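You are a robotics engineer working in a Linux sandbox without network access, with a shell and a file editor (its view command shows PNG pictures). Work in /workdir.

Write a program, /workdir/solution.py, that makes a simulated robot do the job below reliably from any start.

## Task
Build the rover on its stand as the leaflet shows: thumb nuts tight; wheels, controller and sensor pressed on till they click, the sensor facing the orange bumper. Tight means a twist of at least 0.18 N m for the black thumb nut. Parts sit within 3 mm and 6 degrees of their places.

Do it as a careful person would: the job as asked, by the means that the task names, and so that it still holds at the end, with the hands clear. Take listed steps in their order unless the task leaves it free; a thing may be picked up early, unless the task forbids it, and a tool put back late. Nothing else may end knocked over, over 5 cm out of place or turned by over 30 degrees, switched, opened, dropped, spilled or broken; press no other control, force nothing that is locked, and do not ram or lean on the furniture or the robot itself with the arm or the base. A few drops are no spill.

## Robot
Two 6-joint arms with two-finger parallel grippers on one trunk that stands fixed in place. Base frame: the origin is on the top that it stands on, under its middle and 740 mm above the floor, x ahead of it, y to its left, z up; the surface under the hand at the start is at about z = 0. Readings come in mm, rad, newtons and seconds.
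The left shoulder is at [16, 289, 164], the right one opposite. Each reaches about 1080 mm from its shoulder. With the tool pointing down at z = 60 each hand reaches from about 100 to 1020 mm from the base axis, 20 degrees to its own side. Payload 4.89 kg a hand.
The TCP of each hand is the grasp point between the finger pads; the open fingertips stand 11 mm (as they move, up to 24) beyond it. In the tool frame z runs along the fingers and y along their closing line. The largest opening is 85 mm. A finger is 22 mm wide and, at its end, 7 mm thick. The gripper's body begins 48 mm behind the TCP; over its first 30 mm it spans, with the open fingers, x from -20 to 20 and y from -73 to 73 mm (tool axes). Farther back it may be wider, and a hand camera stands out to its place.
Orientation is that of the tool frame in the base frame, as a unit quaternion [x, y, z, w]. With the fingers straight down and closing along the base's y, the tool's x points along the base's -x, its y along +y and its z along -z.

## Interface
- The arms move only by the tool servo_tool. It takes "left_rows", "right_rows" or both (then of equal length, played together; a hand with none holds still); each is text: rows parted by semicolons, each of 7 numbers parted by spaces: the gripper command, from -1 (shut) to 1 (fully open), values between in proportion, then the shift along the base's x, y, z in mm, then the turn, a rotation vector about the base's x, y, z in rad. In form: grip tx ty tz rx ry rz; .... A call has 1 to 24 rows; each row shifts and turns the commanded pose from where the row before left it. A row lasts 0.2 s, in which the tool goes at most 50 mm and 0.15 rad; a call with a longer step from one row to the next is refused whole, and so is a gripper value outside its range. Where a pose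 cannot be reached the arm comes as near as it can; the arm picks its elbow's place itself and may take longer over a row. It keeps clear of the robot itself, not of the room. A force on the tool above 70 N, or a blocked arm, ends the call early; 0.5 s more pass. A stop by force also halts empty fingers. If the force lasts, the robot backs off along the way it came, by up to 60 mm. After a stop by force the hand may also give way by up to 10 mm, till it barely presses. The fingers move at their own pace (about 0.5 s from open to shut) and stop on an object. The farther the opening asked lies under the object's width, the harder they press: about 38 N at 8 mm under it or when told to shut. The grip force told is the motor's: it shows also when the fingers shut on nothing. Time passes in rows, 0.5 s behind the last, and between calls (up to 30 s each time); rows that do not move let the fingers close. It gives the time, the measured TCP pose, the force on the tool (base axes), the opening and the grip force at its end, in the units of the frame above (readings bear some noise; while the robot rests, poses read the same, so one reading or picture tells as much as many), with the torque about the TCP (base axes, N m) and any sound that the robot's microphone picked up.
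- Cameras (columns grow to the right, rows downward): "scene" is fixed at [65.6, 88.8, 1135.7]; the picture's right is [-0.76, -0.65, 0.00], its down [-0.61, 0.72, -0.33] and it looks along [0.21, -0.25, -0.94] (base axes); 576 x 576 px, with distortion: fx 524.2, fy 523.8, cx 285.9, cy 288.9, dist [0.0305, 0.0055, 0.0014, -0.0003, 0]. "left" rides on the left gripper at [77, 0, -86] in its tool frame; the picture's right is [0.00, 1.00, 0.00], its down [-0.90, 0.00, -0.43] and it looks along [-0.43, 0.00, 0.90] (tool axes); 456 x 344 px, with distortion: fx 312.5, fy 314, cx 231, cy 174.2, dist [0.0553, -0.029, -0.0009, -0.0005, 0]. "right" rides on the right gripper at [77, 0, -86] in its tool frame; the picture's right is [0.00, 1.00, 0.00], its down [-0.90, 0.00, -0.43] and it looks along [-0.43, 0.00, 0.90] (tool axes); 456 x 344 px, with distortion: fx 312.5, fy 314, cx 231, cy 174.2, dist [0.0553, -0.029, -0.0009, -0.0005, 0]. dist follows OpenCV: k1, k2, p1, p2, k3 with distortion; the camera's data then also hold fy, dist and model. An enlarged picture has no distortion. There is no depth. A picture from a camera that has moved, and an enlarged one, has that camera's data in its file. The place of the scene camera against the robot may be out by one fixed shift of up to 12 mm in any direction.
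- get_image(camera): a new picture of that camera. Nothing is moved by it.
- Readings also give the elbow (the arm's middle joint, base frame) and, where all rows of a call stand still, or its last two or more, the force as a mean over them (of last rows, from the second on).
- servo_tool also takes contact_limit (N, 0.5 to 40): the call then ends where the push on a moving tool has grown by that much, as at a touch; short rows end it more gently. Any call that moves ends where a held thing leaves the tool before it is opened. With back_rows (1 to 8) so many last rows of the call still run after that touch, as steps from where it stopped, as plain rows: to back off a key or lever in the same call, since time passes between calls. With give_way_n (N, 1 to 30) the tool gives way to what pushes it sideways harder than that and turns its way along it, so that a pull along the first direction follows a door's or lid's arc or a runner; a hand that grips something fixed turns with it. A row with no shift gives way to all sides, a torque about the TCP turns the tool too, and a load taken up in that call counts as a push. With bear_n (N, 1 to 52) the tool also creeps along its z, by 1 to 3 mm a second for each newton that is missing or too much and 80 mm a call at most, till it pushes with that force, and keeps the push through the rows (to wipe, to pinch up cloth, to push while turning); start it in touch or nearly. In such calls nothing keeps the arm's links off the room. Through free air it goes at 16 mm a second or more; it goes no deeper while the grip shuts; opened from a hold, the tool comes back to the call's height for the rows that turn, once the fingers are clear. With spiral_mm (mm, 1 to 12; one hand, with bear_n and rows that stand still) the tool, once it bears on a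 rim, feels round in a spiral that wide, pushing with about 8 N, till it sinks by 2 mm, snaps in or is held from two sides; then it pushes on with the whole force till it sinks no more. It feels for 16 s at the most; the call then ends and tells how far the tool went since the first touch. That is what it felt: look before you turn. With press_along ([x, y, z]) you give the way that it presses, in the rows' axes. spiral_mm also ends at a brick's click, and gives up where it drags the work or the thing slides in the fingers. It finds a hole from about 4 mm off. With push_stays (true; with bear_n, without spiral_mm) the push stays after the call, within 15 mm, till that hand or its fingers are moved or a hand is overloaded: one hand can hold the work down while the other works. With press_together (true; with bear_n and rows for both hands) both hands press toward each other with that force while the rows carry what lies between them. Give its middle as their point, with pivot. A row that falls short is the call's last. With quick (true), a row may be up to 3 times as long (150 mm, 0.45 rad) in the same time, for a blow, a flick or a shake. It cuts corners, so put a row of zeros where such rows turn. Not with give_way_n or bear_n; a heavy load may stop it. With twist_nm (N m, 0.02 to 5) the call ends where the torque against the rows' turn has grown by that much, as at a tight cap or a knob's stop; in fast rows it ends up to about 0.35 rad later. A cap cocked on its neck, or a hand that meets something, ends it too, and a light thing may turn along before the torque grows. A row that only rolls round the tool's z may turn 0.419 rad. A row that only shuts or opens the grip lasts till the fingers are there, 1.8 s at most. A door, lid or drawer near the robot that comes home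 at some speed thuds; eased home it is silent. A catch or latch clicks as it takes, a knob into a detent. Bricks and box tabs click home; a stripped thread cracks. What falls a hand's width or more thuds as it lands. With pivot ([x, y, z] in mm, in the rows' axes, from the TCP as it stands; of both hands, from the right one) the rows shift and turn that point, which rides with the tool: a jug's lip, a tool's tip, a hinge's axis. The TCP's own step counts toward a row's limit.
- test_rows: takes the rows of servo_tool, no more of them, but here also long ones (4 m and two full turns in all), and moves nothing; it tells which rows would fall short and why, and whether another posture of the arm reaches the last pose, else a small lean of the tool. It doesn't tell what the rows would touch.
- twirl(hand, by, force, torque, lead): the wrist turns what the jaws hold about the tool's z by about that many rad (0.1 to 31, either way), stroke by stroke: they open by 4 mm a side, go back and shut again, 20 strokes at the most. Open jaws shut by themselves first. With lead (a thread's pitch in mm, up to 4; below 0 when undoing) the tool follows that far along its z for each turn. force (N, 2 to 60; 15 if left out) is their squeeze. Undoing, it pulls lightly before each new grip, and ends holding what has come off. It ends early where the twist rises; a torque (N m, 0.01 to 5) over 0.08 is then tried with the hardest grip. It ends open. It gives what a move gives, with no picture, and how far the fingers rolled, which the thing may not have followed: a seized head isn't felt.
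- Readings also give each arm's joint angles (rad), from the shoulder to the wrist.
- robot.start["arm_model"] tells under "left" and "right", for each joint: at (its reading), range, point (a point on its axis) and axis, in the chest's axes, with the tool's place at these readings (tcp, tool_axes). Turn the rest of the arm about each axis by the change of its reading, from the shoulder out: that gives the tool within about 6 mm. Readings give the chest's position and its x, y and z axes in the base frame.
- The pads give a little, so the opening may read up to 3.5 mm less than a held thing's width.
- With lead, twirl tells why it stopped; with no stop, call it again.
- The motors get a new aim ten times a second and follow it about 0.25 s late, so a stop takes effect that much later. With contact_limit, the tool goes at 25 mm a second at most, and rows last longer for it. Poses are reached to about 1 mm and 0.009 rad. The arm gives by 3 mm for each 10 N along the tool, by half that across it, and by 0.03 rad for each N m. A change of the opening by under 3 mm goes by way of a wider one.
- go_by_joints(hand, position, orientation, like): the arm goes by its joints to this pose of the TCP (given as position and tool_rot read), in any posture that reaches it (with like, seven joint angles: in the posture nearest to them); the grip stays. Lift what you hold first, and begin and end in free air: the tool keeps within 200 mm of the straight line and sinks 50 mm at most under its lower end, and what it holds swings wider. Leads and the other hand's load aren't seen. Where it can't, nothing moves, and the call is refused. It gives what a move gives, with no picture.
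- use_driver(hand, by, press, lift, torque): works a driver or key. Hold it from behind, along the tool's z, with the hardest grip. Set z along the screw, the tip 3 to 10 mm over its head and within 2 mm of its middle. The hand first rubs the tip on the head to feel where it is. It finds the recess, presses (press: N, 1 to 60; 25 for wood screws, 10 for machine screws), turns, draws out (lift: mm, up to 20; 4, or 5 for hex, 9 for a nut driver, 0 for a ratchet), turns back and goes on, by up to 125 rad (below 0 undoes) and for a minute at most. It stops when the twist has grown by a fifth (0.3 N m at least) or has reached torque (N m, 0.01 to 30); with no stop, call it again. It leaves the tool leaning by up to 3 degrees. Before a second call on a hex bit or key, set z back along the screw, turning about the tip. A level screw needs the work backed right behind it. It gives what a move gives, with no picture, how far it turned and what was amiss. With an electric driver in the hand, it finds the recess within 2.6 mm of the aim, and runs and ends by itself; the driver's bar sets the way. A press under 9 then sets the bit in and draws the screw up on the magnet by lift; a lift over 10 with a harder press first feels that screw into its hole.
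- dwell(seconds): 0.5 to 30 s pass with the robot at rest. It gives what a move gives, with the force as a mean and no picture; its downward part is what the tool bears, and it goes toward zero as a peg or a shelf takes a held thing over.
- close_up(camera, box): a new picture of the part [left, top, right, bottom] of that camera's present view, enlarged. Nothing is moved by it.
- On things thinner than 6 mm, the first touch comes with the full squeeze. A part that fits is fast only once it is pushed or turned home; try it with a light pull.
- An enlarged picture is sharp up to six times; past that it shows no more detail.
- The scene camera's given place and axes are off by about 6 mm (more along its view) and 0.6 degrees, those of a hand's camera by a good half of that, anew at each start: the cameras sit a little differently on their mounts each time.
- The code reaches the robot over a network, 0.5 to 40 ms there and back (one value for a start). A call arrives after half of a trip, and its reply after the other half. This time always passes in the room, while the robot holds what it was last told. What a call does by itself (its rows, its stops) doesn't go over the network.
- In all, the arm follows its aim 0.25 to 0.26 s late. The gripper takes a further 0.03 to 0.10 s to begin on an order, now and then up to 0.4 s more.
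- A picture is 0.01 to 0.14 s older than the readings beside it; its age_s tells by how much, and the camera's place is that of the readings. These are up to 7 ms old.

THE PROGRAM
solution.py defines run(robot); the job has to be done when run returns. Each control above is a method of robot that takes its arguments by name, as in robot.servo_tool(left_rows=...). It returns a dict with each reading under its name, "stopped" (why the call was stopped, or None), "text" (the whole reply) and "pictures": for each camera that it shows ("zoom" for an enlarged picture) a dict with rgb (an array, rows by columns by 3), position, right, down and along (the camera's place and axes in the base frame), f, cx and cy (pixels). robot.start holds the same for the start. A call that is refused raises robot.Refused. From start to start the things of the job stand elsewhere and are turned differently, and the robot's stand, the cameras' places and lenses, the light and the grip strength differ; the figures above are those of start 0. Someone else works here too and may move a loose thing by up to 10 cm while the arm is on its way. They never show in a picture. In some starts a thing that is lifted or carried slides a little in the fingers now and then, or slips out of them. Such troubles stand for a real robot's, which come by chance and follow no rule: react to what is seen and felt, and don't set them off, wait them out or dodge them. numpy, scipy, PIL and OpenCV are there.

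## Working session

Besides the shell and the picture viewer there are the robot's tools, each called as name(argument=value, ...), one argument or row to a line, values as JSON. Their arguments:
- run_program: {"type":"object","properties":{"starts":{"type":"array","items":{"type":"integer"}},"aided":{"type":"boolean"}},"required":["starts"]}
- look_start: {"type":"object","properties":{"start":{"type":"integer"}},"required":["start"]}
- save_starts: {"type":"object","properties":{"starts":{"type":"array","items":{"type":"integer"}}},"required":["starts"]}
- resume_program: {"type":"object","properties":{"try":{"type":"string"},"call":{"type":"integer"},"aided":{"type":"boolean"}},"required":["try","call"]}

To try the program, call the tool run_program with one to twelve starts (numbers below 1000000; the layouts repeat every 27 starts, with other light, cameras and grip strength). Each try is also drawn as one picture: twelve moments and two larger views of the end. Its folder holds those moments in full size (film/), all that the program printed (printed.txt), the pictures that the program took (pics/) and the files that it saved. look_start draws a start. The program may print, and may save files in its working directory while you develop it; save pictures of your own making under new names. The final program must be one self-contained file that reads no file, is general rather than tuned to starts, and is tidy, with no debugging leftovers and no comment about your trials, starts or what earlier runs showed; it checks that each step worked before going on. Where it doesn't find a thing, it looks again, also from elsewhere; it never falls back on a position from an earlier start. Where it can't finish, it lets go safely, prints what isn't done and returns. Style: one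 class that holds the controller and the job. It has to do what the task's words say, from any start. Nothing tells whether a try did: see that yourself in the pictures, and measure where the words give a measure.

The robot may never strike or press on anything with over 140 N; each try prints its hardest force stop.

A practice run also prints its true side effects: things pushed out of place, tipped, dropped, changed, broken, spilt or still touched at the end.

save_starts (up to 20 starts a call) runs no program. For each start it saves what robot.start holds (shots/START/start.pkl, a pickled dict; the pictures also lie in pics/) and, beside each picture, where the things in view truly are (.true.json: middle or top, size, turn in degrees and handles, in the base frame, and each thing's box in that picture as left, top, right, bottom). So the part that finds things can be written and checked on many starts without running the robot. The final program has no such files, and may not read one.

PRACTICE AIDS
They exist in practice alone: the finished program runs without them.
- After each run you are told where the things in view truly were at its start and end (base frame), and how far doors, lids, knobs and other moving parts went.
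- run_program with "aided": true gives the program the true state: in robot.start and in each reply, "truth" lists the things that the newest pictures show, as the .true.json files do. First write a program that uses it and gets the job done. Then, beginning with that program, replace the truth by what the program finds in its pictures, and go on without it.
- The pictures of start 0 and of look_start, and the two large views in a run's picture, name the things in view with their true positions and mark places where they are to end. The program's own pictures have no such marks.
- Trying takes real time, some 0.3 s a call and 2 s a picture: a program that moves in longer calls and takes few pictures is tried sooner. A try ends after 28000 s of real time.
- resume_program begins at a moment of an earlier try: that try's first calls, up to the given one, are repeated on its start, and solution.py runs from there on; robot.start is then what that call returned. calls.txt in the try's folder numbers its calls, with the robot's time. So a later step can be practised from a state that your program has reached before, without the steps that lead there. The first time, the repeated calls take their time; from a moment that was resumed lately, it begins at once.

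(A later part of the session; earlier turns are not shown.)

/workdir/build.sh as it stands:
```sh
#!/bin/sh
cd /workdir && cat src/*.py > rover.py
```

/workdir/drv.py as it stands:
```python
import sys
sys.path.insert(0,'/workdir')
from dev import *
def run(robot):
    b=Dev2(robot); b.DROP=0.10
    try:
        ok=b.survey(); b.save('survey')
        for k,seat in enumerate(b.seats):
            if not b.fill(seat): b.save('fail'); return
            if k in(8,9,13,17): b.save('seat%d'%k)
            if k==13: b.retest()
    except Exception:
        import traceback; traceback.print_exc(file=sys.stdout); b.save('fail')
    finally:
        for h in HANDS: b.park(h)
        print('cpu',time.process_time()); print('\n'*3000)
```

```bash
cd /workdir && sed -n 1,320p src/e_job.py
```

```text
    # ------------------------------------------------------------ planning

    def crowding(self, tool, width, solids, gaps):
        """A cost for how near the hand comes to things, and the widest of the finger gaps that fits."""
        if carry(tool, hand_points(width))[:, 2].min() < 1.0:
            return np.inf, 0
        for rank, gap in enumerate(gaps):
            points = carry(tool, hand_points(min(width + gap, OPEN)))
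            room = min(distance_to(points, solids), 6)
            if room > (2.0 if gap != gaps[-1] else 0.9):
                swept = np.concatenate([points - back * tool[:3, 2] for back in (0, LOOK_BACK / 2, LOOK_BACK)])
                return 0.7 * rank + (6 - room) ** 2 / 10 + self.intrusion(swept), min(width + gap, OPEN)
        return np.inf, 0

    @staticmethod
    def falls(holds, tools):
        """How far over the mat a part must be let go to keep the fingers off it, and a cost for that."""
        falls = np.maximum(1.5 - lowest_point(holds, tools), 0)
        return falls, np.where(falls < 7, 0.5 * falls, np.inf)

    def plans(self, part, holds, targets, way, tries=16):
        """Yields ways to take a part by one of the holds to one of the targets (pose, cost), the best first.

        A plan that the caller marks as refused at its "pick" or "place" end makes similar ones dearer.
        """
        holds = [hold for hold in holds if -(part.pose @ hold.tool)[2, 2] > 0.45]
        if not holds or not targets:
            return
        names, solids = list(HANDS), self.solids(without=part)
        tools = np.array([hold.tool for hold in holds])
        picks, places = part.pose @ tools, np.array([target for target, _ in targets]) @ tools[:, None]
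        costs = np.array([self.strain(hand, picks)[:, None] + self.strain(hand, places) + 0.3 * (hand in self.parked)
                          for hand in names])
        costs += np.array([hold.cost for hold in holds])[:, None] + [cost for _, cost in targets]
        falls, fall_costs = self.falls(holds, places)
        places[..., 2, 3] += falls
        costs += fall_costs
        for hand, tool in self.failed_grips:
            costs[names.index(hand)] += 3.0 * alike(picks, tool)[:, None]
        known = {}

        def crowding(tool, width, gaps):
            key = (np.round(tool * 100).astype(int).tobytes(), gaps)
            if key not in known:
                known[key] = self.crowding(tool, width, solids, gaps)
            return known[key]

        for _ in range(tries):
            best, least = SimpleNamespace(cost=np.inf), costs.min(2)
            for h, k in zip(*np.unravel_index(least.argsort(axis=None), least.shape)):
                if least[h, k] >= best.cost or len(known) > 8000:
                    break
                at_pick, opening = crowding(picks[k], holds[k].width, (14, 6))
                for t in costs[h, k].argsort():
                    if costs[h, k, t] + at_pick >= best.cost:
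                        break
                    at_place, release = crowding(places[k, t], holds[k].width, (8, 4))
                    if costs[h, k, t] + at_pick + at_place < best.cost:
                        best = SimpleNamespace(
                            cost=costs[h, k, t] + at_pick + at_place, hand=names[h], part=part, hold=tools[k],
                            grip=inverse(tools[k]), width=holds[k].width, opening=opening, release=release,
                            target=targets[t][0], fall=falls[k, t], way=way, refused=None, begun=False)
            if best.cost == np.inf:
                return
            yield best
            ends = picks[:, None] if best.refused == "pick" else places
            bad = (part.pose if best.refused == "pick" else best.target) @ best.hold
            costs[names.index(best.hand)] += np.where(alike(ends, bad, 8, 8), np.inf, 0.3 + 4.0 * alike(ends, bad))

    def first_reachable(self, plans):
        """The first plan that the arm can carry out, or None."""
        for plan in plans:
            hand, pick, place = plan.hand, plan.part.pose @ plan.hold, shifted(plan.target @ plan.hold, plan.fall * Z)
            self.make_way(hand)
            lookout, raised = backed(pick, LOOK_BACK), shifted(pick, 10 * Z)
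            there = self.route(hand, self.aim[hand], lookout) + [pick] * 6 + [raised]
            if not self.reachable(hand, there):
                plan.refused = "pick"
            elif any(self.reachable(hand, there[::3] + route + [place] * 6 + [backed(place, 50)])
                     for route in self.carrying_routes(plan, raised, shifted(place, -15 * plan.way))):
                return plan
            else:
                plan.refused = "place"
        return None

    def carrying_routes(self, plan, start, end):
        """Yields a route over bare mat and then a direct one."""
        for direct in (False, True):
            yield self.route(plan.hand, start, end, carry(plan.grip, SKINS[plan.part.kind]), direct)

    def way_out(self, plan, tool):
        """The sideways shift that frees a held part from under an overhang, so that it can be lifted."""
        points = np.r_[carry(plan.part.pose, SKINS[plan.part.kind]), carry(tool, hand_points(plan.width))]
        solids = self.solids(without=plan.part)
        needed = min(1.0, distance_to(points + 3 * Z, solids) - 0.3)

        def room(shift):
            stops = [shift / 2 + 3 * Z] + [shift + rise * Z for rise in range(3, 70, 6)]
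            return min(distance_to(points + stop, solids) for stop in stops)

        shifts = [0 * Z] + [size * heading(a) for size in (8, 16, 28, 45) for a in range(0, 360, 45)]
        return next((shift for shift in shifts if room(shift) >= needed), 0 * Z)

    def free_spots(self, part, away_from=()):
        """A few places on the mat, with their costs, where a part can be laid down and gripped again."""
        taken = (self.clutter > -20) | self.ground_wood | ~self.ground_seen
        for other in away_from:
            taken |= length((GROUND - other.pose[:3, 3])[..., :2]) < NEIGHBOURHOOD
        taken[cells(skin(self.solids(without=part), 5))] = True
        taken |= distance(placed([box((0, 0, -PLATE_HEIGHT), (220, 190, 9))], self.chassis)[0], GROUND) < 0
        room = ndimage.distance_transform_edt(~taken) * CELL - length(SKINS[part.kind][:, :2]).max()
        reach = np.min([length(GROUND - base) for base in self.bases.values()], 0)
        cost = (np.maximum(0, 45 - room) / 6 + np.maximum(0, 330 - reach) / 15
                + np.maximum(0, 200 - GROUND[..., 0]) / 15 + length((GROUND - part.pose[:3, 3])[..., :2]) / 400)
        cost[room < 8] = np.inf
        spots = []
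        while len(spots) < 4 and np.isfinite(cost.min()):
            best = np.unravel_index(cost.argmin(), cost.shape)
            spots.append((GROUND[best], cost[best]))
            cost[length(GROUND - GROUND[best]) < 80] = np.inf
        return spots

    def plan_regrasp(self, part, away_from=()):
        """A plan that lays a part down in the open, in a pose from which it is easily brought to its seat."""
        kind, spots = part.kind, self.free_spots(part, away_from)
        if not spots:
            return None
        lying, costs = lying_poses(kind, spots)
        costs += sum(6.0 * alike(lying, earlier) for earlier in self.laid + [part.pose])
        holds = [hold for hold in grasps(kind) if abs(hold.tool[:3, 1]).max() > 0.999]
        tools = lying @ np.array([hold.tool for hold in holds])[:, None]
        falls, fall_costs = self.falls(holds, tools)
        strains = np.array([self.strain(hand, tools) for hand in HANDS])
        taking = np.where(falls < 0.5, strains, np.inf) + np.array([hold.cost for hold in holds])[:, None] + 4
        to_go = np.array([0.0 if self.off_upright(kind, where[2, :3]) < 1 else 40.0 for where in lying])
        for _ in range(2):
            leaving = (strains + fall_costs + costs + to_go).min(2, keepdims=True)
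            to_go = np.minimum(to_go, (taking + leaving).min((0, 1)))
        targets = list(zip(lying, costs + to_go))
        return (self.first_reachable(self.plans(part, grasps(kind), targets, -Z))
                or self.first_reachable(self.plans(part, grasps(kind, spare=True), targets, -Z)))

    def off_upright(self, kind, up):
        """How far a part with this axis pointing up has to be tipped to go into the next seat of its kind."""
        seat = next(seat for seat in self.seats if seat.kind == kind and seat.part is None)
        return angle(1, max(up @ target[2, :3] for target in same_poses(kind, seat.where)))

    def loose(self, kind):
        return [part for part in self.parts if part.kind == kind and part.seat is None]

    def begun(self, part, seat):
        """If a loose part stands in line with the seat and has entered it: its gap, and its pose when home."""
        way = self.chassis[:3, :3] @ seat.way
        homes = same_poses(seat.kind, self.chassis @ seat.where)
        home = min(homes, key=lambda each: length(turn_between(each, part.pose)))
        if KINDS[seat.kind].round:
            home = without_spin(home, part.pose)
        offset = (home - part.pose)[:3, 3]
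        in_line = length(np.cross(offset, way)) < 2.5 and length(turn_between(home, part.pose)) < 5
        return (offset @ way, home) if in_line and offset @ way < seat.entry + 2 else None

    def plan_mounting(self, seat, parts):
        """A plan that takes one of the parts straight to the seat, or None."""
        targets = [(target, 0.0) for target in same_poses(seat.kind, self.chassis @ seat.where)]
        holds = [hold for hold in grasps(seat.kind) if seat.kind != "nut" or hold.tool[2, 2] < -0.999]
        way = self.chassis[:3, :3] @ seat.way
        for part in parts:
            if self.begun(part, seat):
                plan = self.first_reachable(self.plans(part, holds, [(self.begun(part, seat)[1], 0.0)], way))
                if plan:
                    plan.begun = True
                return plan
        options = [next(self.plans(part, holds, targets, way), None) for part in parts]
        for option in sorted(filter(None, options), key=lambda plan: plan.cost):
            plan = self.first_reachable(self.plans(option.part, holds, targets, way))
            if plan:
                return plan
        return None

    def plan_clearing(self, parts, away_from=()):
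        """A plan that lays one of the parts down in the open, or None. A nut on its thread stays there."""
        for part in parts:
            threaded = part.kind == "nut" and any(self.begun(part, seat) for seat in self.seats if seat.kind == "nut")
            plan = None if threaded else self.plan_regrasp(part, away_from)
            if plan:
                return plan
        return None

    def neighbours(self, parts):
        """The other loose parts that lie close to these, the nearest first."""
        def nearness(other):
            return min(length(other.pose[:3, 3] - part.pose[:3, 3]) for part in parts)

        return sorted((other for other in self.parts if other.seat is None and 0 < nearness(other) < NEIGHBOURHOOD),
                      key=nearness)

    def in_the_way(self, seat):
        """The loose parts that lie on the chassis, or that would hinder the seat's wheel."""
        where, way = self.chassis @ seat.where, self.chassis[:3, :3] @ seat.way
        space = [solid for out in (0, 12) if seat.kind == "wheel"
                 for solid in placed(SHAPES[seat.kind], shifted(where, -out * way))]
        return [part for part in self.parts if part.seat is None and (
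            part.pose[2, 3] > PLATE_HEIGHT and length(part.pose[:2, 3] - self.chassis[:2, 3]) < 125
            or any(distance_to(carry(part.pose, SKINS[part.kind]) + rise * Z, space) < 7.9 for rise in (0, 15, 30)))]

    # ------------------------------------------------------------ handling parts

    def sight(self, hand, part):
        """Measures a loose part anew; tells whether it still lies about where it did."""
        view = self.picture(hand, carry(part.pose, SKINS[part.kind]))
        if view is None:
            return False
        view = self.among_things(view, part)
        fit = max((fit_pose([view], SHAPES[part.kind], part.pose, (4, 4, 0.1, 0.1, 0.1, 4), reaches)
                   for reaches in ((5, 3, 1.5, 0.8), (2, 1.5, 0.8))), key=quality)
        if KINDS[part.kind].round:
            fit = fit._replace(pose=without_spin(fit.pose, part.pose))
        fit = likeliest([view], part.kind, fit)
        self.trace("sight", view, part.kind, fit, part.pose)
        if fit.agreement < 0.62 or fit.shown < 0.25:
            return False
        part.pose = fit.pose
        return True

    def lose(self, hand, part, near):
        """Gives a part up as lost, takes the hand out of the way and looks for the part again."""
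        print(f"A {part.kind} is not where it should be; looking for it.")
        self.held = None
        self.forget(part)
        self.lost.append((part.kind, near))
        self.move(hand, shifted(self.aim[hand], 50 * Z), 15)
        self.find_lost()

    def dropped(self, plan):
        """Whether the part has left the fingers."""
        return (abs(self.reading[f"{plan.hand}_opening"] - plan.width + 1) > 3
                or "left the tool" in str(self.reading["stopped"]))

    def holds(self, plan):
        """Whether the hand still holds the part; if not, the part is looked for."""
        if self.dropped(plan):
            self.lose(plan.hand, plan.part, carry(self.aim[plan.hand], plan.grip[:3, 3]))
            return False
        return True

    def pick(self, plan):
        """Grips the plan's part; tells whether the hand then holds it."""
        hand, part, planned = plan.hand, plan.part, plan.part.pose
        self.opening[hand] = OPEN
        if not self.travel(hand, backed(planned @ plan.hold, LOOK_BACK)):
            self.failed_grips.append((hand, planned @ plan.hold))
            return False
        self.rest()
        if not self.sight(hand, part):
            self.failed_grips.append((hand, planned @ plan.hold))
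            self.lose(hand, part, planned[:3, 3])
            return False
        tool = part.pose @ plan.hold
        cost, self.opening[hand] = self.crowding(tool, plan.width, self.solids(without=part), (14, 6))
        if cost == np.inf or length(turn_between(planned, part.pose)) > 10:
            self.opening[hand] = OPEN
            return False
        near, opening = backed(tool, 45), self.opening[hand]
        gripped = (self.follow(hand, self.line(hand, self.aim[hand], near, 15) + [near])
                   and self.move(hand, tool, 5, contact_limit=8))
        if gripped:
            tool = self.settle(hand, tool, tool[:3, 2], 1.2)
            self.set_fingers(hand, max(plan.width - 12, 0))
            gripped = not self.dropped(plan)
        if not gripped:
            self.failed_grips.append((hand, tool))
            self.set_fingers(hand, opening)
            self.withdraw(hand, 50)
            self.lose(hand, part, part.pose[:3, 3])
            if self.missing(part.kind):
                self.add_part(part.kind, Fit(part.pose, 0.6, 1.0))
            return False
        grip = inverse(tool) @ part.pose
        plan.grip = shifted(grip, (inverse(plan.hold) - grip)[1, 3] * Y)
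        self.held = part
        return plan.begun or self.lift(plan, tool)

    def lift(self, plan, tool):
        """Gently frees a gripped part from where it lies; tells whether the hand then holds it."""
        hand, shift = plan.hand, self.way_out(plan, tool)
        for step in ([3 * Z, shift] if shift.any() else []) + [10 * Z]:
            self.move(hand, shifted(self.aim[hand], step), 4, contact_limit=6)
        return self.holds(plan)

    def withdraw(self, hand, by):
        self.move(hand, backed(self.aim[hand], by), 15)

    def release(self, plan):
        self.set_fingers(plan.hand, plan.release)
        self.held = None
        self.withdraw(plan.hand, 70)

    def settle(self, hand, goal, way, tolerance):
        """Nudges the tool till it truly stands on the line along way through the goal; gives its pose."""
        for attempt in range(4):
            tool = self.true_pose(hand)
            miss, twist = goal[:3, 3] - tool[:3, 3], turn_between(tool, goal)
            on_line = length(np.cross(miss, way)) < tolerance + 0.1 * attempt
            if attempt == 3 or length(miss) > 8 or (on_line and length(miss) < 1.2 and length(twist) < 0.3):
                return tool
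            gain = 1.0 if length(miss) > 1.5 else 0.6
            self.move(hand, shifted(turned(self.aim[hand], twist * (length(twist) > 0.2)), gain * miss))
            self.rest()

    def check_chassis(self, hand):
        """Measures the chassis anew, as it has some play on its stand; tells whether it was seen there."""
        view = self.picture(hand)
        if self.held is not None:
            view = view._replace(blockers=view.blockers + placed(SHAPES[self.held.kind], self.held.pose))
        shape = CHASSIS + [solid for part in self.parts if part.seat is not None
                           for solid in placed(SHAPES[part.kind], part.seat.where)]
        self.chassis = self.chassis_by_hand[hand]
        fit = fit_pose([view], shape, self.chassis, (0.3, 0.3, 0.02, 0.01, 0.01, 0.1), (2, 1.2, 0.8))
        self.trace("chassis", view, shape, fit, self.chassis)
```

```bash
cd /workdir && sed -n 320,630p src/e_job.py; cat dev.py
```

```text
        self.trace("chassis", view, shape, fit, self.chassis)
        if fit.agreement > 0.5:
            self.chassis = turned(fit.pose, swing(fit.pose[:3, 2], Z))
        return fit.agreement > 0.5

    def check_grip(self, plan):
        """Measures how the part sits in the fingers, where it may have slid; tells whether that is sure."""
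        kind = plan.part.kind
        view = self.among_things(self.picture(plan.hand, carry(self.aim[plan.hand] @ plan.grip, SKINS[kind]), 8))
        guess, tool_axes = view.tool @ plan.grip, view.tool[:3, :3]
        fit = fit_pose([view], SHAPES[kind], guess, (0.3, 0.4, 0.1, 0.1, 0.3, 0.3), (1.5, 1, 0.8), tool_axes)
        for shift, turn in product((0 * Z, 3 * Z, 4 * X, -4 * X), (0, -7, 7)):
            if fit.agreement > 0.85:
                break
            start = view.tool @ pose(shift + 12 * Z, turn * Y) @ pose(-12 * Z) @ plan.grip
            rival = fit_pose([view], SHAPES[kind], start, (3, 0.4, 3, 0.2, 6, 0.3), (4, 2.5, 1.5, 1, 0.8), tool_axes)
            plausible = rival.shown > 0.7 * fit.shown and length((rival.pose - guess)[:3, 3]) < 8
            if plausible and rival.agreement > fit.agreement + 0.08:
                fit = rival
        self.trace("grip", view, kind, fit, guess)
        if fit.agreement < 0.55 or length(turn_between(fit.pose, likeliest([view], kind, fit).pose)) > 45:
            return False
        plan.part.pose, plan.grip = fit.pose, inverse(view.tool) @ fit.pose
        return True

    def bring(self, plan, target):
        """Carries the held part to a pose; tells whether it got there."""
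        hand, end = plan.hand, target @ inverse(plan.grip)
        for _ in range(2):
            route = next((route for route in self.carrying_routes(plan, self.aim[hand], end)
                          if self.reachable(hand, route)), None)
            knocks = self.knocks
            arrived = route is not None and self.knocks < KNOCK_LIMIT and self.follow(hand, route)
            if self.knocks > knocks:
                self.move(hand, shifted(self.aim[hand], 30 * Z), 5, contact_limit=8)
            self.rest()
            if not self.holds(plan):
                return False
            if arrived:
                return True
        return False

    def lay_down(self, plan, target):
        """Sets the held part down on the mat; tells whether the hand is then empty."""
        hand = plan.hand
        if not self.bring(plan, shifted(target, (14 + plan.fall) * Z)):
            return self.held is None
        sure = self.check_grip(plan)
        above = shifted(target, (6 + plan.fall) * Z) @ inverse(plan.grip)
        if self.move(hand, above, 4, contact_limit=6):
            self.move(hand, shifted(above, -7.5 * Z), 2, contact_limit=5)
        self.release(plan)
        plan.part.pose = target
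        self.laid = self.laid[-3:] + [target]
        if not sure:
            self.lose(hand, plan.part, target[:3, 3])
        return True

    def put_back(self, plan):
        """Lays the held part down on the mat, so that it can be gripped anew."""
        for target, plan.fall, plan.release in islice(self.resting_places(plan), 6):
            if self.lay_down(plan, target):
                return
        self.let_go(plan.hand)
        self.lose(plan.hand, plan.part, self.aim[plan.hand][:3, 3])

    def resting_places(self, plan):
        """Yields poses in which the held part can be laid down, each with its fall and the opening that frees it."""
        kind, hold = plan.part.kind, SimpleNamespace(tool=inverse(plan.grip), width=plan.width)
        spots, solids = self.free_spots(plan.part), self.solids()
        if not spots:
            return
        lying, costs = lying_poses(kind, spots, range(0, 360, 15) if KINDS[kind].round else (0,))
        tools = lying @ hold.tool
        (falls,), (fall_costs,) = self.falls([hold], tools[None])
        tipping = np.array([self.off_upright(kind, up) for up in lying[:, 2, :3]])
        costs += self.strain(plan.hand, tools) + fall_costs + tipping / 20
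        for _ in range(60):
            best = costs.argmin()
            if costs[best] == np.inf:
                return
            cost, release = self.crowding(shifted(tools[best], falls[best] * Z), plan.width, solids, (8, 4))
            if cost < 15:
                yield lying[best], falls[best], release
            costs += np.where(alike(tools, tools[best], 8, 8), np.inf, 2.0 * alike(tools, tools[best]))

    def let_go(self, hand):
        """Lowers what the hand holds till it touches something, and opens the fingers."""
        self.move(hand, shifted(self.aim[hand], -self.aim[hand][2, 3] * Z), 5, contact_limit=5)
        self.set_fingers(hand, min(self.reading[f"{hand}_opening"] + 8, OPEN))
        self.held = None
        self.withdraw(hand, 70)

    # ------------------------------------------------------------ mounting parts

    def mount(self, plan, seat):
        """Takes the held part to its seat and fastens it there; tells whether it then sits right."""
        hand = plan.hand
        if seat.kind == "nut" and not plan.begun:
            plan.target = turned(plan.target, (100 - self.roll(hand, plan.target @ plan.hold)) * Z)
        where = inverse(self.chassis) @ plan.target
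        if not plan.begun and not self.bring(plan, shifted(plan.target, -(seat.entry + 10) * plan.way)):
            self.failed_grips.append((hand, plan.part.pose @ plan.hold))
            return False
        for attempt in range(3):
            if attempt or not plan.begun:
                if not self.check_grip(plan):
                    break
                self.check_chassis(hand)
                plan.target = self.chassis @ where
                ready = shifted(plan.target, -(seat.entry + 2.5) * plan.way) @ inverse(plan.grip)
                self.move(hand, ready, 4)
                self.rest()
                self.settle(hand, ready, plan.way, 0.45)
            if not self.holds(plan):
                return False
            if seat.kind == "nut":
                if plan.begun or self.start_nut(plan, seat, attempt > 0):
                    return self.finish(plan, seat, self.screw_on(plan, seat))
            elif self.click_on(plan) if seat.kind in CLICK_FORCES else self.set_in(plan, seat):
                return self.finish(plan, seat, True)
            if not self.holds(plan):
                return False
            self.ease(plan)
            if not self.advance(plan, self.gap(plan) - seat.entry - 10, 2, contact_limit=4):
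                return self.holds(plan) and self.finish(plan, seat, self.gap(plan) < 2.5)
        return False

    def gap(self, plan):
        """How far the held part still is from its target."""
        return (plan.target @ inverse(plan.grip) - self.read_pose(plan.hand))[:3, 3] @ plan.way

    def push(self, plan):
        """The force with which the hand presses along the plan's way."""
        return -np.dot(self.reading[f"{plan.hand}_force"], plan.way)

    def advance(self, plan, by, step, **options):
        return self.move(plan.hand, shifted(self.aim[plan.hand], by * plan.way), step, **options)

    def ease(self, plan):
        """Takes the push off the part."""
        if self.push(plan) > 2.5:
            self.advance(plan, (1 - self.push(plan)) / ARM_STIFFNESS, 2)

    def feel_in(self, plan, force):
        """Lets the held part feel round for its way in."""
        self.follow(plan.hand, [self.aim[plan.hand]], bear_n=force, spiral_mm=4, press_along=list(plan.way))
        self.lose_track(plan.hand)
        self.trace_state(plan, "spiral")

    def fit_in(self, plan, beyond, force):
        """Moves the held part into its seat, feeling for the way if it lands on a rim."""
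        for _ in range(2):
            if self.gap(plan) > 2.5 - beyond and not self.dropped(plan):
                if self.advance(plan, self.gap(plan) + beyond, force / 4, contact_limit=force) or self.gap(plan) < 2.5:
                    break
        self.trace_state(plan, "in")
        if self.gap(plan) > 2.5 and not self.dropped(plan):
            self.feel_in(plan, max(force, 8))

    def set_in(self, plan, seat):
        """Sets the held part into its seat; tells whether it got well past the rim."""
        self.fit_in(plan, 3, 12)
        return self.gap(plan) < min(seat.entry / 2, 5) and not self.dropped(plan)

    def click_on(self, plan):
        """Presses the held part on, a little harder each time, till it is heard to click."""
        self.sounds = []
        self.fit_in(plan, 0, 6)
        for _ in range(14):
            if any("snap" in sound or "click" in sound for sound in self.sounds):
                return True
            if self.dropped(plan) or abs(self.gap(plan)) > 4 or self.push(plan) > CLICK_FORCES[plan.part.kind]:
                break
            self.advance(plan, 0.8, 1)
            self.trace_state(plan, "push")
        return False

    def start_nut(self, plan, seat, feel):
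        """Sets the held thumb nut on its stud and gives it half a turn; tells whether it stays in line."""
        hand, stud = plan.hand, plan.target[:3, 3]
        self.advance(plan, self.gap(plan) - seat.entry, 1.5, contact_limit=8)
        self.trace_state(plan, "touch")
        self.follow(hand, [self.aim[hand]], bear_n=5)
        if feel:
            self.feel_in(plan, 8)
            stud = carry(self.true_pose(hand), plan.grip[:3, 3])
        self.trace_state(plan, "bear")
        turns = [pose(stud, 8.4 * row * plan.way) @ pose(-stud) @ self.aim[hand] for row in range(1, 25)]
        self.follow(hand, turns, bear_n=5, twist_nm=0.15)
        self.lose_track(hand)
        miss = carry(self.true_pose(hand), plan.grip[:3, 3]) - plan.target[:3, 3]
        self.trace_state(plan, "started %s" % miss)
        return length(np.cross(miss, plan.way)) < 2.5 and not self.dropped(plan)

    def screw_on(self, plan, seat):
        """Turns a started thumb nut till it is tight; tells whether it was then far enough down."""
        hand, gap = plan.hand, np.clip(self.gap(plan), 0, seat.entry)
        self.set_fingers(hand, plan.release)
        square = turned(self.true_pose(hand), swing(self.aim[hand][:3, 2], plan.way))
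        square[:3, 3] = (plan.target @ plan.hold)[:3, 3] - gap * plan.way
        self.move(hand, square, 3)
        self.settle(hand, square, plan.way, 0.5)
        for twist in (NUT_TWISTS[0],) * 3 + (NUT_TWISTS[1],):
            self.take(self.robot.twirl(hand=hand, by=31, lead=THREAD_PITCH, torque=twist))
            self.lose_track(hand)
            gap -= THREAD_PITCH * self.reading["fingers rolled"] / (2 * np.pi)
            self.trace_state(plan, "twirl %s" % self.reading["fingers rolled"])
            if self.reading["stopped"]:
                return "torque asked" in self.reading["stopped"] and gap < 2
        return False

    def finish(self, plan, seat, fast):
        """Lets go of a part and checks by eye that it sits in its place."""
        hand, part = plan.hand, plan.part
        self.ease(plan)
        self.release(plan)
        self.set_fingers(hand, OPEN)
        where = self.chassis @ seat.where
        view = self.among_things(self.picture(hand, carry(where, SKINS[seat.kind])), part)
        fit = fit_pose([view], SHAPES[seat.kind], where, (1, 1, 0.5, 1, 1, 1))
        self.trace("seat", view, seat.kind, fit, where)
        if not fast or fit.agreement < 0.66 or length(fit.pose[:3, 3] - where[:3, 3]) > 2.5:
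            self.lose(hand, part, where[:3, 3])
            part = next((each for each in self.loose(seat.kind) if self.begun(each, seat)), None)
            if not fast or part is None or self.begun(part, seat)[0] > 2:
                return False
        part.seat, part.quality, seat.part = seat, MOUNTED, part
        return True

    def fit_to_go_on(self):
        """Whether time is left and, if an arm has knocked against something, the chassis is still on its stand."""
        if self.reading["time_s"] > TIME_LIMIT or self.knocks >= KNOCK_LIMIT:
            print("The work has taken too long or met too many obstacles.")
            return False
        if self.knocks > self.knocks_checked:
            self.knocks_checked = self.knocks
            if not any(self.check_chassis(hand) for hand in islice(self.look_round(self.chassis[:3, 3], 300), 3)):
                print("The chassis is no longer seen on its stand.")
                return False
        return True

    def fill(self, seat):
        """Gets a part into the seat, turning it over or clearing others away if need be; tells whether that worked."""
        examined = False
        for _ in range(24):
            if not self.fit_to_go_on() or not (self.loose(seat.kind) or self.search(seat.kind)):
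                return False
            self.find_lost()
            self.map_skyline()
            parts = ([part for part in self.loose(seat.kind) if self.begun(part, seat)]
                     or self.in_the_way(seat) or self.loose(seat.kind))
            plan = self.plan_mounting(seat, [part for part in parts if part.kind == seat.kind])
            if plan:
                if self.pick(plan) and self.mount(plan, seat):
                    return True
            else:
                plan = self.plan_clearing(sorted(parts, key=lambda part: self.off_upright(part.kind, part.pose[2, :3])))
                if plan is None and not examined:
                    examined = True
                    for part in parts:
                        self.examine(part.kind, part.pose[:3, 3])
                    continue
                plan = plan or self.plan_clearing(self.neighbours(parts), parts)
                if plan is None:
                    return False
                if self.pick(plan):
                    self.lay_down(plan, plan.target)
            if self.held is not None:
                self.put_back(plan)
        return False

    # ------------------------------------------------------------ the job

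    def build(self):
        """Does the leaflet's steps in their order, as far as they work."""
        if not self.survey():
            print("The chassis could not be found and measured.")
            return
        for seat in self.seats:
            if not self.fill(seat):
                return

    def run(self):
        """Builds the rover, takes the hands clear and reports what is left undone."""
        try:
            self.build()
        except Exception as error:
            print(f"The work was stopped by {error!r}.")
        try:
            for hand in sorted(set(HANDS) - self.parked):
                if self.held is not None and self.opening[hand] < OPEN:
                    self.let_go(hand)
                self.park(hand)
        except self.robot.Refused as refusal:
            print(f"The hands could not be taken clear: {refusal}")
        undone = [seat.name for seat in self.seats if seat.part is None]
        print(f"Not done: {', '.join(undone)}." if undone else "The rover is built.")

    def trace(self, *a):
        pass

    trace_locate = trace_state = trace


def run(robot):
    RoverBuilder(robot).run()
from dv import *
from rover import *
import time, os
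class Dev(RoverBuilder):
    count=0
    def log(s,*a): print('[%.0f]'%s.reading['time_s'],*a,flush=True)
    def snap(s,view,items,text):
        s.count+=1; cv2.imwrite('o%03d.jpg'%s.count,overlay(view,items,1,'%d %s'%(s.count,text))); return s.count
    def trace(s,tag,view,kind,fit,guess):
        n=s.snap(view,[(SHAPES[kind] if isinstance(kind,str) else kind,fit.pose)],tag)
        A=view.tool[:3,:3] if tag=='grip' else np.eye(3)
        if tag=='grip': pickle.dump((view._replace(rgb=view.rgb.astype(np.float16)),kind,guess,fit),open('grip%d.pkl'%n,'wb'))
        s.log(' ',tag,'o%d'%n,'a%.2f s%.2f'%(fit.agreement,fit.shown),(fit.pose[:3,3]-guess[:3,3])@A,turn_between(guess,fit.pose)@A)
    def trace_miss(s,goal,tool): pass
    def trace_locate(s,views,kind,fit):
        n=[s.snap(v,[(SHAPES[kind],fit.pose)],'locate') for v in views]; s.log('  locate',kind,'o%d'%n[0],show(fit.pose),'up',fit.pose[2,:3],'a%.2f s%.2f %d'%fit[1:])
        pickle.dump((views,kind,fit),open('loc%d.pkl'%n[0],'wb'))
    def search(s,kind,near=None):
        s.log('SEARCH',kind,near)
        if s.reading['time_s']>3600: raise RuntimeError('too long')
        return super().search(kind,near)
    def fill(s,seat):
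        r=super().fill(seat); s.log('DONE' if r else 'FAILED',seat.name); return r
    def weigh(s,hand,kind,point,floor):
        r=super().weigh(hand,kind,point,floor); s.log('  weigh',kind,point.round(),round(floor),'%.2f'%r[0]); return r
    def add_part(s,kind,fit):
        if fit.pose is not None: s.log('  found',kind,fit.pose[:3,3].round(1),round(quality(fit),2))
        super().add_part(kind,fit)
    def calibrate(s,h):
        r=super().calibrate(h); s.log('cal',h,r,show(s.correction[h]),show(s.chassis)); return r
    def first_reachable(s,plans):
        p=super().first_reachable(plans)
        if p:
            a,b=p.part.pose@p.hold,p.target@p.hold
            s.log('PLAN',p.part.kind,p.hand,'cost %.1f'%p.cost,'from',p.part.pose[:3,3].round(),'lean %.0f %.0f roll %.0f %.0f'%(angle(a[:3,2],-Z),angle(b[:3,2],-Z),s.roll(p.hand,a),s.roll(p.hand,b)),'tcp',p.hold[:3,3].round(1),'w',p.width,p.opening,p.release)
        return p
    def trace_state(s,plan,tag): s.state(plan.hand,'%s gap %.1f'%(tag,s.gap(plan)))
    def state(s,h,tag=''):
        r=s.reading; s.log('  ',tag,carry(inverse(s.chassis),r[h+'_position']).round(1),'F',r[h+'_force'],'T',r[h+'_torque'],'o',r[h+'_opening'],r[h+'_gripper_force'])
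    DROP=0.0
    def bring(s,plan,target):
        s.drop=plan if s.rng.random()<s.DROP else None
        r=super().bring(plan,target); s.drop=None; return r
    def follow(s,hand,poses,**o):
        plan=getattr(s,'drop',None)
        if plan is not None and len(poses)>8:
            s.drop=None; k=int(s.rng.integers(2,len(poses)-2)); ok=super().follow(hand,poses[:k])
            if not ok: return False
            s.opening[hand]=min(plan.width+12,OPEN); s.log('FORCED DROP',plan.part.kind,carry(s.aim[hand],plan.grip[:3,3]).round())
            super().follow(hand,poses[k:k+2]); return False
        return super().follow(hand,poses,**o)
    def save(s,name):
        d={k:v for k,v in s.__dict__.items() if k not in('robot','drop')}; d['reading']={k:v for k,v in s.reading.items() if k not in('pictures','truth')}
        pickle.dump(d,open(name+'.pkl','wb')); s.log('SAVED',name,'call',s.robot.n)
    def load(s,f):
        s.__dict__.update(pickle.load(open(f,'rb')))
    def __init__(s,robot,state=None):
        s.robot=Counted(robot); s.rng=np.random.default_rng(int(abs(np.sum(robot.start['left_position']+robot.start['left_force']))*100))
        if state: s.load(state)
        else: RoverBuilder.__init__(s,s.robot)
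class Counted:
    def __init__(s,r): s.r=r; s.n=0; s.start=r.start; s.Refused=r.Refused
    def __getattr__(s,k):
        f=getattr(s.r,k)
        def g(**a):
            s.n+=1; r=f(**a)
            if k=='test_rows' and 'fall short' in r['text']: print('   test:',[l for l in r['text'].split('\n') if 'fall short' in l][0][:200])
            elif r.get('stopped') and not ('as much as was asked' in r['stopped'] and a.get('contact_limit') not in(8,4)): print('   #%d stop:'%s.n,r['stopped'][:110])
            if k=='servo_tool' and 'short' in r['text']: print('   #%d SHORT:'%s.n,[l for l in r['text'].split('\n') if 'short' in l][0][:200])
            snd=[l for l in r.get('text','').split('\n') if any(w in l.lower() for w in('sound','heard','click','thud'))]
            if snd: print('   #%d'%s.n,snd)
            return r
        return g
class Dev2(Dev):
    def start_nut(s,plan,seat,feel):
        if not feel and s.rng.random()<0.15:
            off=s.rng.uniform(1.8,3.2)*heading(s.rng.uniform(0,360)); s.log('FORCED OFFSET',off)
            s.move(plan.hand,shifted(s.aim[plan.hand],off))
        return super().start_nut(plan,seat,feel)
    def screw_on(s,plan,seat):
        r=super().screw_on(plan,seat)
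        if r: s.__dict__.setdefault('tight',[]).append((plan.hand,plan.target@plan.hold))
        return r
    def retest(s):
        for hand,tool in s.tight[:2]:
            s.make_way(hand); s.travel(hand,backed(tool,70)); s.set_fingers(hand,40); s.move(hand,tool,6,contact_limit=8); s.settle(hand,tool,-Z,.5)
            s.take(s.robot.twirl(hand=hand,by=3,lead=1.0,torque=0.19)); s.lose_track(hand); s.log('RETEST',s.reading['fingers rolled'],s.reading['stopped'])
            s.withdraw(hand,70); s.true_pose(hand)
```

```bash
cd /workdir && ./build.sh && grep -v retest drv.py | sed 's/b.DROP=0.10/b.DROP=0.0/' > solution.py && cat solution.py && cat st.sh lg.sh
```

```text
import sys
sys.path.insert(0,'/workdir')
from dev import *
def run(robot):
    b=Dev2(robot); b.DROP=0.0
    try:
        ok=b.survey(); b.save('survey')
        for k,seat in enumerate(b.seats):
            if not b.fill(seat): b.save('fail'); return
            if k in(8,9,13,17): b.save('seat%d'%k)
    except Exception:
        import traceback; traceback.print_exc(file=sys.stdout); b.save('fail')
    finally:
        for h in HANDS: b.park(h)
        print('cpu',time.process_time()); print('\n'*3000)
#!/bin/sh
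# st.sh batch : one line for each start
for d in runs/$1_start*; do f=$d/printed.txt; n=$(grep -c '\] DONE' $f); echo "$(basename $d) done=$n t=$(grep '^\[' $f | tail -1 | cut -d']' -f1 | tr -d '[') search=$(grep -c SEARCH $f) forced=$(grep -c FORCED $f) left=$(grep -c 'left the tool' $f) hard=$(grep -c 'passed its limit\|blocked' $f) short=$(grep -c SHORT $f) $(grep 'FAILED\|Error' $f | grep -v 'r=super' | cut -c1-80 | tr '\n' ' ')"; done
#!/bin/sh
# lg.sh run [from-regex]
grep -v '^$' runs/$1/printed.txt | grep -v 'chassis o\|sight o\|rivals\|spokes\|found \|   test:\|  weigh' | cut -c1-${W:-140} | awk -v pat="${2:-.}" '$0~pat{p=1} p'
```

run_program(
  starts=[22,23,49,50,17,115],
)

```text
start 22: the program ran to its end; ended at 1649 s after 1197 calls; force stops 0; side effects: none; picture: runs/033_start22/film.png
truly, at the start (base frame, mm): yellow gear motor middle [304.0, 61.0, 11.0], turned -11.0 degrees; yellow gear motor middle [127.0, 56.0, 11.0], turned -154.0 degrees; yellow gear motor middle [214.0, -182.0, 11.0], turned 13.0 degrees; yellow gear motor middle [291.0, -300.0, 11.0], turned -157.0 degrees; blue battery pack middle [460.0, 183.0, 10.0], turned -98.0 degrees; wooden deck middle [397.0, -416.0, 26.0], turned -95.0 degrees; white spacer middle [402.0, -223.0, 12.0], turned -39.0 degrees; white spacer middle [211.0, 284.0, 12.0], turned -13.0 degrees; white spacer middle [484.0, 238.0, 12.0], turned 98.0 degrees; white spacer middle [188.0, 109.0, 12.0], turned 152.0 degrees; rover wheel middle [141.0, 206.0, 34.0], turned 16.0 degrees; rover wheel middle [125.0, 264.0, 34.0], turned -164.0 degrees; rover wheel middle [194.0, -309.0, 15.0], turned 5.0 degrees; rover wheel middle [202.0, -366.0, 19.0], turned -137.0 degrees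; black thumb nut middle [174.0, -496.0, 9.0], turned 19.0 degrees; black thumb nut middle [157.0, -33.0, 9.0], turned -89.0 degrees
truly, at the end (base frame, mm): blue battery pack middle [300.0, -50.0, 54.0], turned -90.0 degrees; wooden deck middle [300.0, -50.0, 93.0], turned -90.0 degrees; white spacer middle [389.0, -84.0, 55.0], turned 131.0 degrees; rover wheel middle [235.0, -124.0, 54.0], turned -180.0 degrees; rover wheel middle [367.0, 23.0, 54.0], turned 180.0 degrees; rover wheel middle [366.0, -124.0, 54.0], turned -173.0 degrees; rover wheel middle [234.0, 23.0, 54.0], turned -168.0 degrees; black thumb nut middle [389.0, -16.0, 80.0], turned 56.0 degrees; black thumb nut middle [389.0, -84.0, 80.0], turned -162.0 degrees; black thumb nut middle [211.0, -84.0, 80.0], turned 177.0 degrees; black thumb nut middle [211.0, -16.0, 80.0], turned 145.0 degrees; green controller middle [336.0, -50.0, 80.0], turned -90.0 degrees; distance sensor middle [268.0, -51.0, 125.0], turned -90.0 degrees; small stock bin middle [350.0, -580.0, 35.0], turned -90.0 degrees; small stock bin middle [350.0, 480.0, 35.0], turned -90.0 degrees

start 23: the program ran to its end; ended at 1507 s after 1013 calls; force stops 0; side effects: none; picture: runs/033_start23/film.png
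truly, at the start (base frame, mm): yellow gear motor middle [316.0, 59.0, 11.0], turned -22.0 degrees; yellow gear motor middle [347.0, 139.0, 11.0], turned 169.0 degrees; yellow gear motor middle [155.0, -83.0, 11.0], turned 32.0 degrees; yellow gear motor middle [222.0, -265.0, 11.0], turned -171.0 degrees; blue battery pack middle [8.0, 298.0, 10.0], turned 132.0 degrees; wooden deck middle [519.0, -398.0, 26.0], turned 129.0 degrees; white spacer middle [174.0, 371.0, 12.0], turned 63.0 degrees; white spacer middle [29.0, 67.0, 12.0], turned 73.0 degrees; white spacer middle [380.0, 293.0, 12.0], turned 100.0 degrees; white spacer middle [241.0, 231.0, 12.0], turned 109.0 degrees; rover wheel middle [317.0, 219.0, 34.0], turned 14.0 degrees; rover wheel middle [303.0, 277.0, 34.0], turned -166.0 degrees; rover wheel middle [267.0, -355.0, 34.0], turned 9.0 degrees; rover wheel middle [277.0, -415.0, 34.0], turned -171.0 degrees; black thumb nut middle [78.0, -27.0, 9.0], turned -79.0 degrees; black thumb nut middle [227.0, -199.0, 9.0], turned -163.0 degrees
truly, at the end (base frame, mm): wooden deck middle [301.0, -49.0, 93.0], turned -90.0 degrees; rover wheel middle [234.0, 24.0, 54.0], turned 0.0 degrees; rover wheel middle [234.0, -123.0, 54.0], turned 0.0 degrees; rover wheel middle [366.0, 23.0, 54.0], turned 179.0 degrees; rover wheel middle [365.0, -123.0, 54.0], turned 179.0 degrees; black thumb nut middle [389.0, -84.0, 80.0], turned 119.0 degrees; black thumb nut middle [389.0, -16.0, 80.0], turned -55.0 degrees; black thumb nut middle [211.0, -84.0, 80.0], turned 162.0 degrees; black thumb nut middle [211.0, -16.0, 80.0], turned 179.0 degrees; green controller middle [337.0, -49.0, 80.0], turned 90.0 degrees; distance sensor middle [268.0, -49.0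, 125.0], turned -90.0 degrees; small stock bin middle [350.0, -580.0, 35.0], turned -90.0 degrees; small stock bin middle [350.0, 480.0, 35.0], turned -90.0 degrees

start 49: the program ran to its end; ended at 1691 s after 1224 calls; force stops 0; side effects: none; picture: runs/033_start49/film.png
truly, at the start (base frame, mm): yellow gear motor middle [304.0, 61.0, 11.0], turned -11.0 degrees; yellow gear motor middle [214.0, -182.0, 11.0], turned 13.0 degrees; yellow gear motor middle [291.0, -300.0, 11.0], turned -157.0 degrees; blue battery pack middle [460.0, 183.0, 10.0], turned -98.0 degrees; wooden deck middle [397.0, -416.0, 26.0], turned -95.0 degrees; white spacer middle [402.0, -223.0, 12.0], turned -39.0 degrees; white spacer middle [211.0, 284.0, 12.0], turned -13.0 degrees; white spacer middle [484.0, 238.0, 12.0], turned 98.0 degrees; rover wheel middle [141.0, 206.0, 34.0], turned 16.0 degrees; rover wheel middle [125.0, 264.0, 34.0], turned -164.0 degrees; rover wheel middle [194.0, -309.0, 15.0], turned 5.0 degrees; rover wheel middle [202.0, -366.0, 19.0], turned -137.0 degrees; black thumb nut middle [174.0, -496.0, 9.0], turned 19.0 degrees; black thumb nut middle [421.0, -285.0, 9.0], turned -148.0 degrees; black thumb nut middle [435.0, 86.0, 9.0], turned -151.0 degrees; distance sensor middle [382.0, 221.0, 14.0], turned -16.0 degrees
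truly, at the end (base frame, mm): yellow gear motor middle [345.0, -107.0, 55.0], turned 180.0 degrees; wooden deck middle [300.0, -50.0, 93.0], turned -91.0 degrees; rover wheel middle [234.0, -123.0, 54.0], turned 180.0 degrees; rover wheel middle [366.0, 24.0, 54.0], turned -179.0 degrees; rover wheel middle [365.0, -124.0, 54.0], turned -173.0 degrees; black thumb nut middle [389.0, -16.0, 80.0], turned 74.0 degrees; black thumb nut middle [389.0, -84.0, 80.0], turned -136.0 degrees; black thumb nut middle [211.0, -15.0, 80.0], turned -162.0 degrees; black thumb nut middle [211.0, -83.0, 80.0], turned 137.0 degrees; green controller middle [336.0, -50.0, 80.0], turned -90.0 degrees; distance sensor middle [268.0, -50.0, 125.0], turned -90.0 degrees; small stock bin middle [350.0, -580.0, 35.0], turned -90.0 degrees; small stock bin middle [350.0, 480.0, 35.0], turned -90.0 degrees

start 50: the program ran to its end; ended at 1579 s after 1050 calls; force stops 0; side effects: none; picture: runs/033_start50/film.png
truly, at the start (base frame, mm): yellow gear motor middle [316.0, 59.0, 11.0], turned -22.0 degrees; yellow gear motor middle [347.0, 139.0, 11.0], turned 169.0 degrees; yellow gear motor middle [155.0, -83.0, 11.0], turned 32.0 degrees; yellow gear motor middle [222.0, -265.0, 11.0], turned -171.0 degrees; blue battery pack middle [8.0, 298.0, 10.0], turned 132.0 degrees; wooden deck middle [519.0, -398.0, 26.0], turned 129.0 degrees; white spacer middle [174.0, 371.0, 12.0], turned 63.0 degrees; white spacer middle [29.0, 67.0, 12.0], turned 73.0 degrees; white spacer middle [380.0, 293.0, 12.0], turned 100.0 degrees; white spacer middle [241.0, 231.0, 12.0], turned 109.0 degrees; rover wheel middle [317.0, 219.0, 34.0], turned 14.0 degrees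; rover wheel middle [303.0, 277.0, 34.0], turned -166.0 degrees; rover wheel middle [267.0, -355.0, 34.0], turned 9.0 degrees; rover wheel middle [277.0, -415.0, 34.0], turned -171.0 degrees; black thumb nut middle [78.0, -27.0, 9.0], turned -79.0 degrees; black thumb nut middle [227.0, -199.0, 9.0], turned -163.0 degrees
truly, at the end (base frame, mm): wooden deck middle [300.0, -51.0, 93.0], turned -90.0 degrees; rover wheel middle [235.0, 24.0, 54.0], turned 0.0 degrees; rover wheel middle [234.0, -123.0, 54.0], turned 0.0 degrees; rover wheel middle [367.0, 23.0, 54.0], turned 179.0 degrees; rover wheel middle [366.0, -123.0, 54.0], turned 179.0 degrees; black thumb nut middle [389.0, -84.0, 80.0], turned 84.0 degrees; black thumb nut middle [389.0, -16.0, 80.0], turned -45.0 degrees; black thumb nut middle [211.0, -84.0, 80.0], turned 152.0 degrees; black thumb nut middle [211.0, -16.0, 80.0], turned 180.0 degrees; green controller middle [336.0, -51.0, 80.0], turned 90.0 degrees; distance sensor middle [268.0, -51.0, 125.0], turned -90.0 degrees; small stock bin middle [350.0, -580.0, 35.0], turned -90.0 degrees; small stock bin middle [350.0, 480.0, 35.0], turned -90.0 degrees

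start 17: the program ran to its end; ended at 1550 s after 1098 calls; force stops 0; side effects: none; picture: runs/033_start17/film.png
truly, at the start (base frame, mm): yellow gear motor middle [257.0, 64.0, 11.0], turned -23.0 degrees; yellow gear motor middle [74.0, 122.0, 11.0], turned 151.0 degrees; yellow gear motor middle [251.0, -196.0, 11.0], turned -3.0 degrees; yellow gear motor middle [120.0, -241.0, 11.0], turned 168.0 degrees; blue battery pack middle [373.0, 38.0, 10.0], turned -154.0 degrees; wooden deck middle [409.0, -436.0, 26.0], turned -89.0 degrees; white spacer middle [1.0, 178.0, 12.0], turned -66.0 degrees; white spacer middle [470.0, 159.0, 12.0], turned 98.0 degrees; white spacer middle [162.0, 283.0, 12.0], turned 141.0 degrees; white spacer middle [189.0, 346.0, 12.0], turned -165.0 degrees; rover wheel middle [299.0, 183.0, 34.0], turned -13.0 degrees; rover wheel middle [312.0, 242.0, 34.0], turned 167.0 degrees; rover wheel middle [171.0, -333.0, 34.0], turned 2.0 degrees; rover wheel middle [176.0, -370.0, 30.0], turned 162.0 degrees; black thumb nut middle [190.0, -147.0, 9.0], turned -91.0 degrees; black thumb nut middle [392.0, -273.0, 9.0], turned 90.0 degrees
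truly, at the end (base frame, mm): wooden deck middle [251.0, -49.0, 93.0], turned -90.0 degrees; white spacer middle [162.0, -84.0, 55.0], turned 80.0 degrees; rover wheel middle [184.0, 24.0, 54.0], turned 0.0 degrees; rover wheel middle [185.0, -123.0, 54.0], turned 0.0 degrees; rover wheel middle [315.0, -124.0, 54.0], turned -3.0 degrees; rover wheel middle [317.0, 24.0, 54.0], turned -4.0 degrees; black thumb nut middle [161.0, -16.0, 80.0], turned 166.0 degrees; black thumb nut middle [161.0, -84.0, 80.0], turned 71.0 degrees; black thumb nut middle [339.0, -16.0, 80.0], turned 89.0 degrees; black thumb nut middle [339.0, -84.0, 80.0], turned -84.0 degrees; green controller middle [287.0, -49.0, 80.0], turned 90.0 degrees; distance sensor middle [218.0, -49.0, 125.0], turned -90.0 degrees; small stock bin middle [300.0, -580.0, 35.0], turned -90.0 degrees; small stock bin middle [300.0, 480.0, 35.0], turned -90.0 degrees

start 115: the program ran to its end; ended at 1534 s after 1017 calls; force stops 0; side effects: none; picture: runs/033_start115/film.png
truly, at the start (base frame, mm): yellow gear motor middle [139.0, -38.0, 11.0], turned 34.0 degrees; yellow gear motor middle [139.0, 115.0, 11.0], turned -154.0 degrees; yellow gear motor middle [213.0, -143.0, 11.0], turned 17.0 degrees; yellow gear motor middle [252.0, -262.0, 11.0], turned 176.0 degrees; blue battery pack middle [309.0, 368.0, 10.0], turned -32.0 degrees; wooden deck middle [436.0, -386.0, 26.0], turned -71.0 degrees; white spacer middle [78.0, -20.0, 12.0], turned 88.0 degrees; white spacer middle [439.0, 203.0, 12.0], turned -19.0 degrees; white spacer middle [378.0, 257.0, 12.0], turned -143.0 degrees; white spacer middle [242.0, 182.0, 12.0], turned 27.0 degrees; rover wheel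 middle [193.0, 274.0, 34.0], turned 16.0 degrees; rover wheel middle [176.0, 331.0, 34.0], turned -164.0 degrees; rover wheel middle [140.0, -256.0, 34.0], turned -1.0 degrees; rover wheel middle [140.0, -316.0, 34.0], turned 179.0 degrees; black thumb nut middle [417.0, -258.0, 9.0], turned -64.0 degrees; black thumb nut middle [377.0, -151.0, 9.0], turned 152.0 degrees
truly, at the end (base frame, mm): wooden deck middle [300.0, -50.0, 93.0], turned -90.0 degrees; rover wheel middle [235.0, 23.0, 54.0], turned 0.0 degrees; rover wheel middle [367.0, -124.0, 54.0], turned 3.0 degrees; rover wheel middle [234.0, -123.0, 54.0], turned -1.0 degrees; rover wheel middle [367.0, 23.0, 54.0], turned 0.0 degrees; black thumb nut middle [211.0, -84.0, 80.0], turned -80.0 degrees; black thumb nut middle [389.0, -16.0, 80.0], turned 11.0 degrees; black thumb nut middle [389.0, -84.0, 80.0], turned 9.0 degrees; black thumb nut middle [211.0, -16.0, 80.0], turned 14.0 degrees; green controller middle [336.0, -50.0, 80.0], turned 90.0 degrees; distance sensor middle [268.0, -50.0, 125.0], turned -90.0 degrees; small stock bin middle [350.0, -580.0, 35.0], turned -90.0 degrees; small stock bin middle [350.0, 480.0, 35.0], turned -90.0 degrees
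```

```bash
cd /workdir && ./st.sh 033 && ls runs | tail -8 && cat solution.py | head -5
```

```text
033_start115 done=20 t=1529 search=2 forced=0 left=0 hard=0 short=1 
033_start17 done=20 t=1542 search=2 forced=0 left=0 hard=0 short=0 
033_start22 done=20 t=1644 search=2 forced=2 left=0 hard=0 short=0 
033_start23 done=20 t=1501 search=0 forced=0 left=0 hard=0 short=0 
033_start49 done=20 t=1686 search=3 forced=2 left=0 hard=0 short=0 
033_start50 done=20 t=1574 search=1 forced=0 left=1 hard=0 short=0 
032_start25
032_start26
033_start115
033_start17
033_start22
033_start23
033_start49
033_start50
import sys
sys.path.insert(0,'/workdir')
from dev import *
def run(robot):
    b=Dev2(robot); b.DROP=0.0
```

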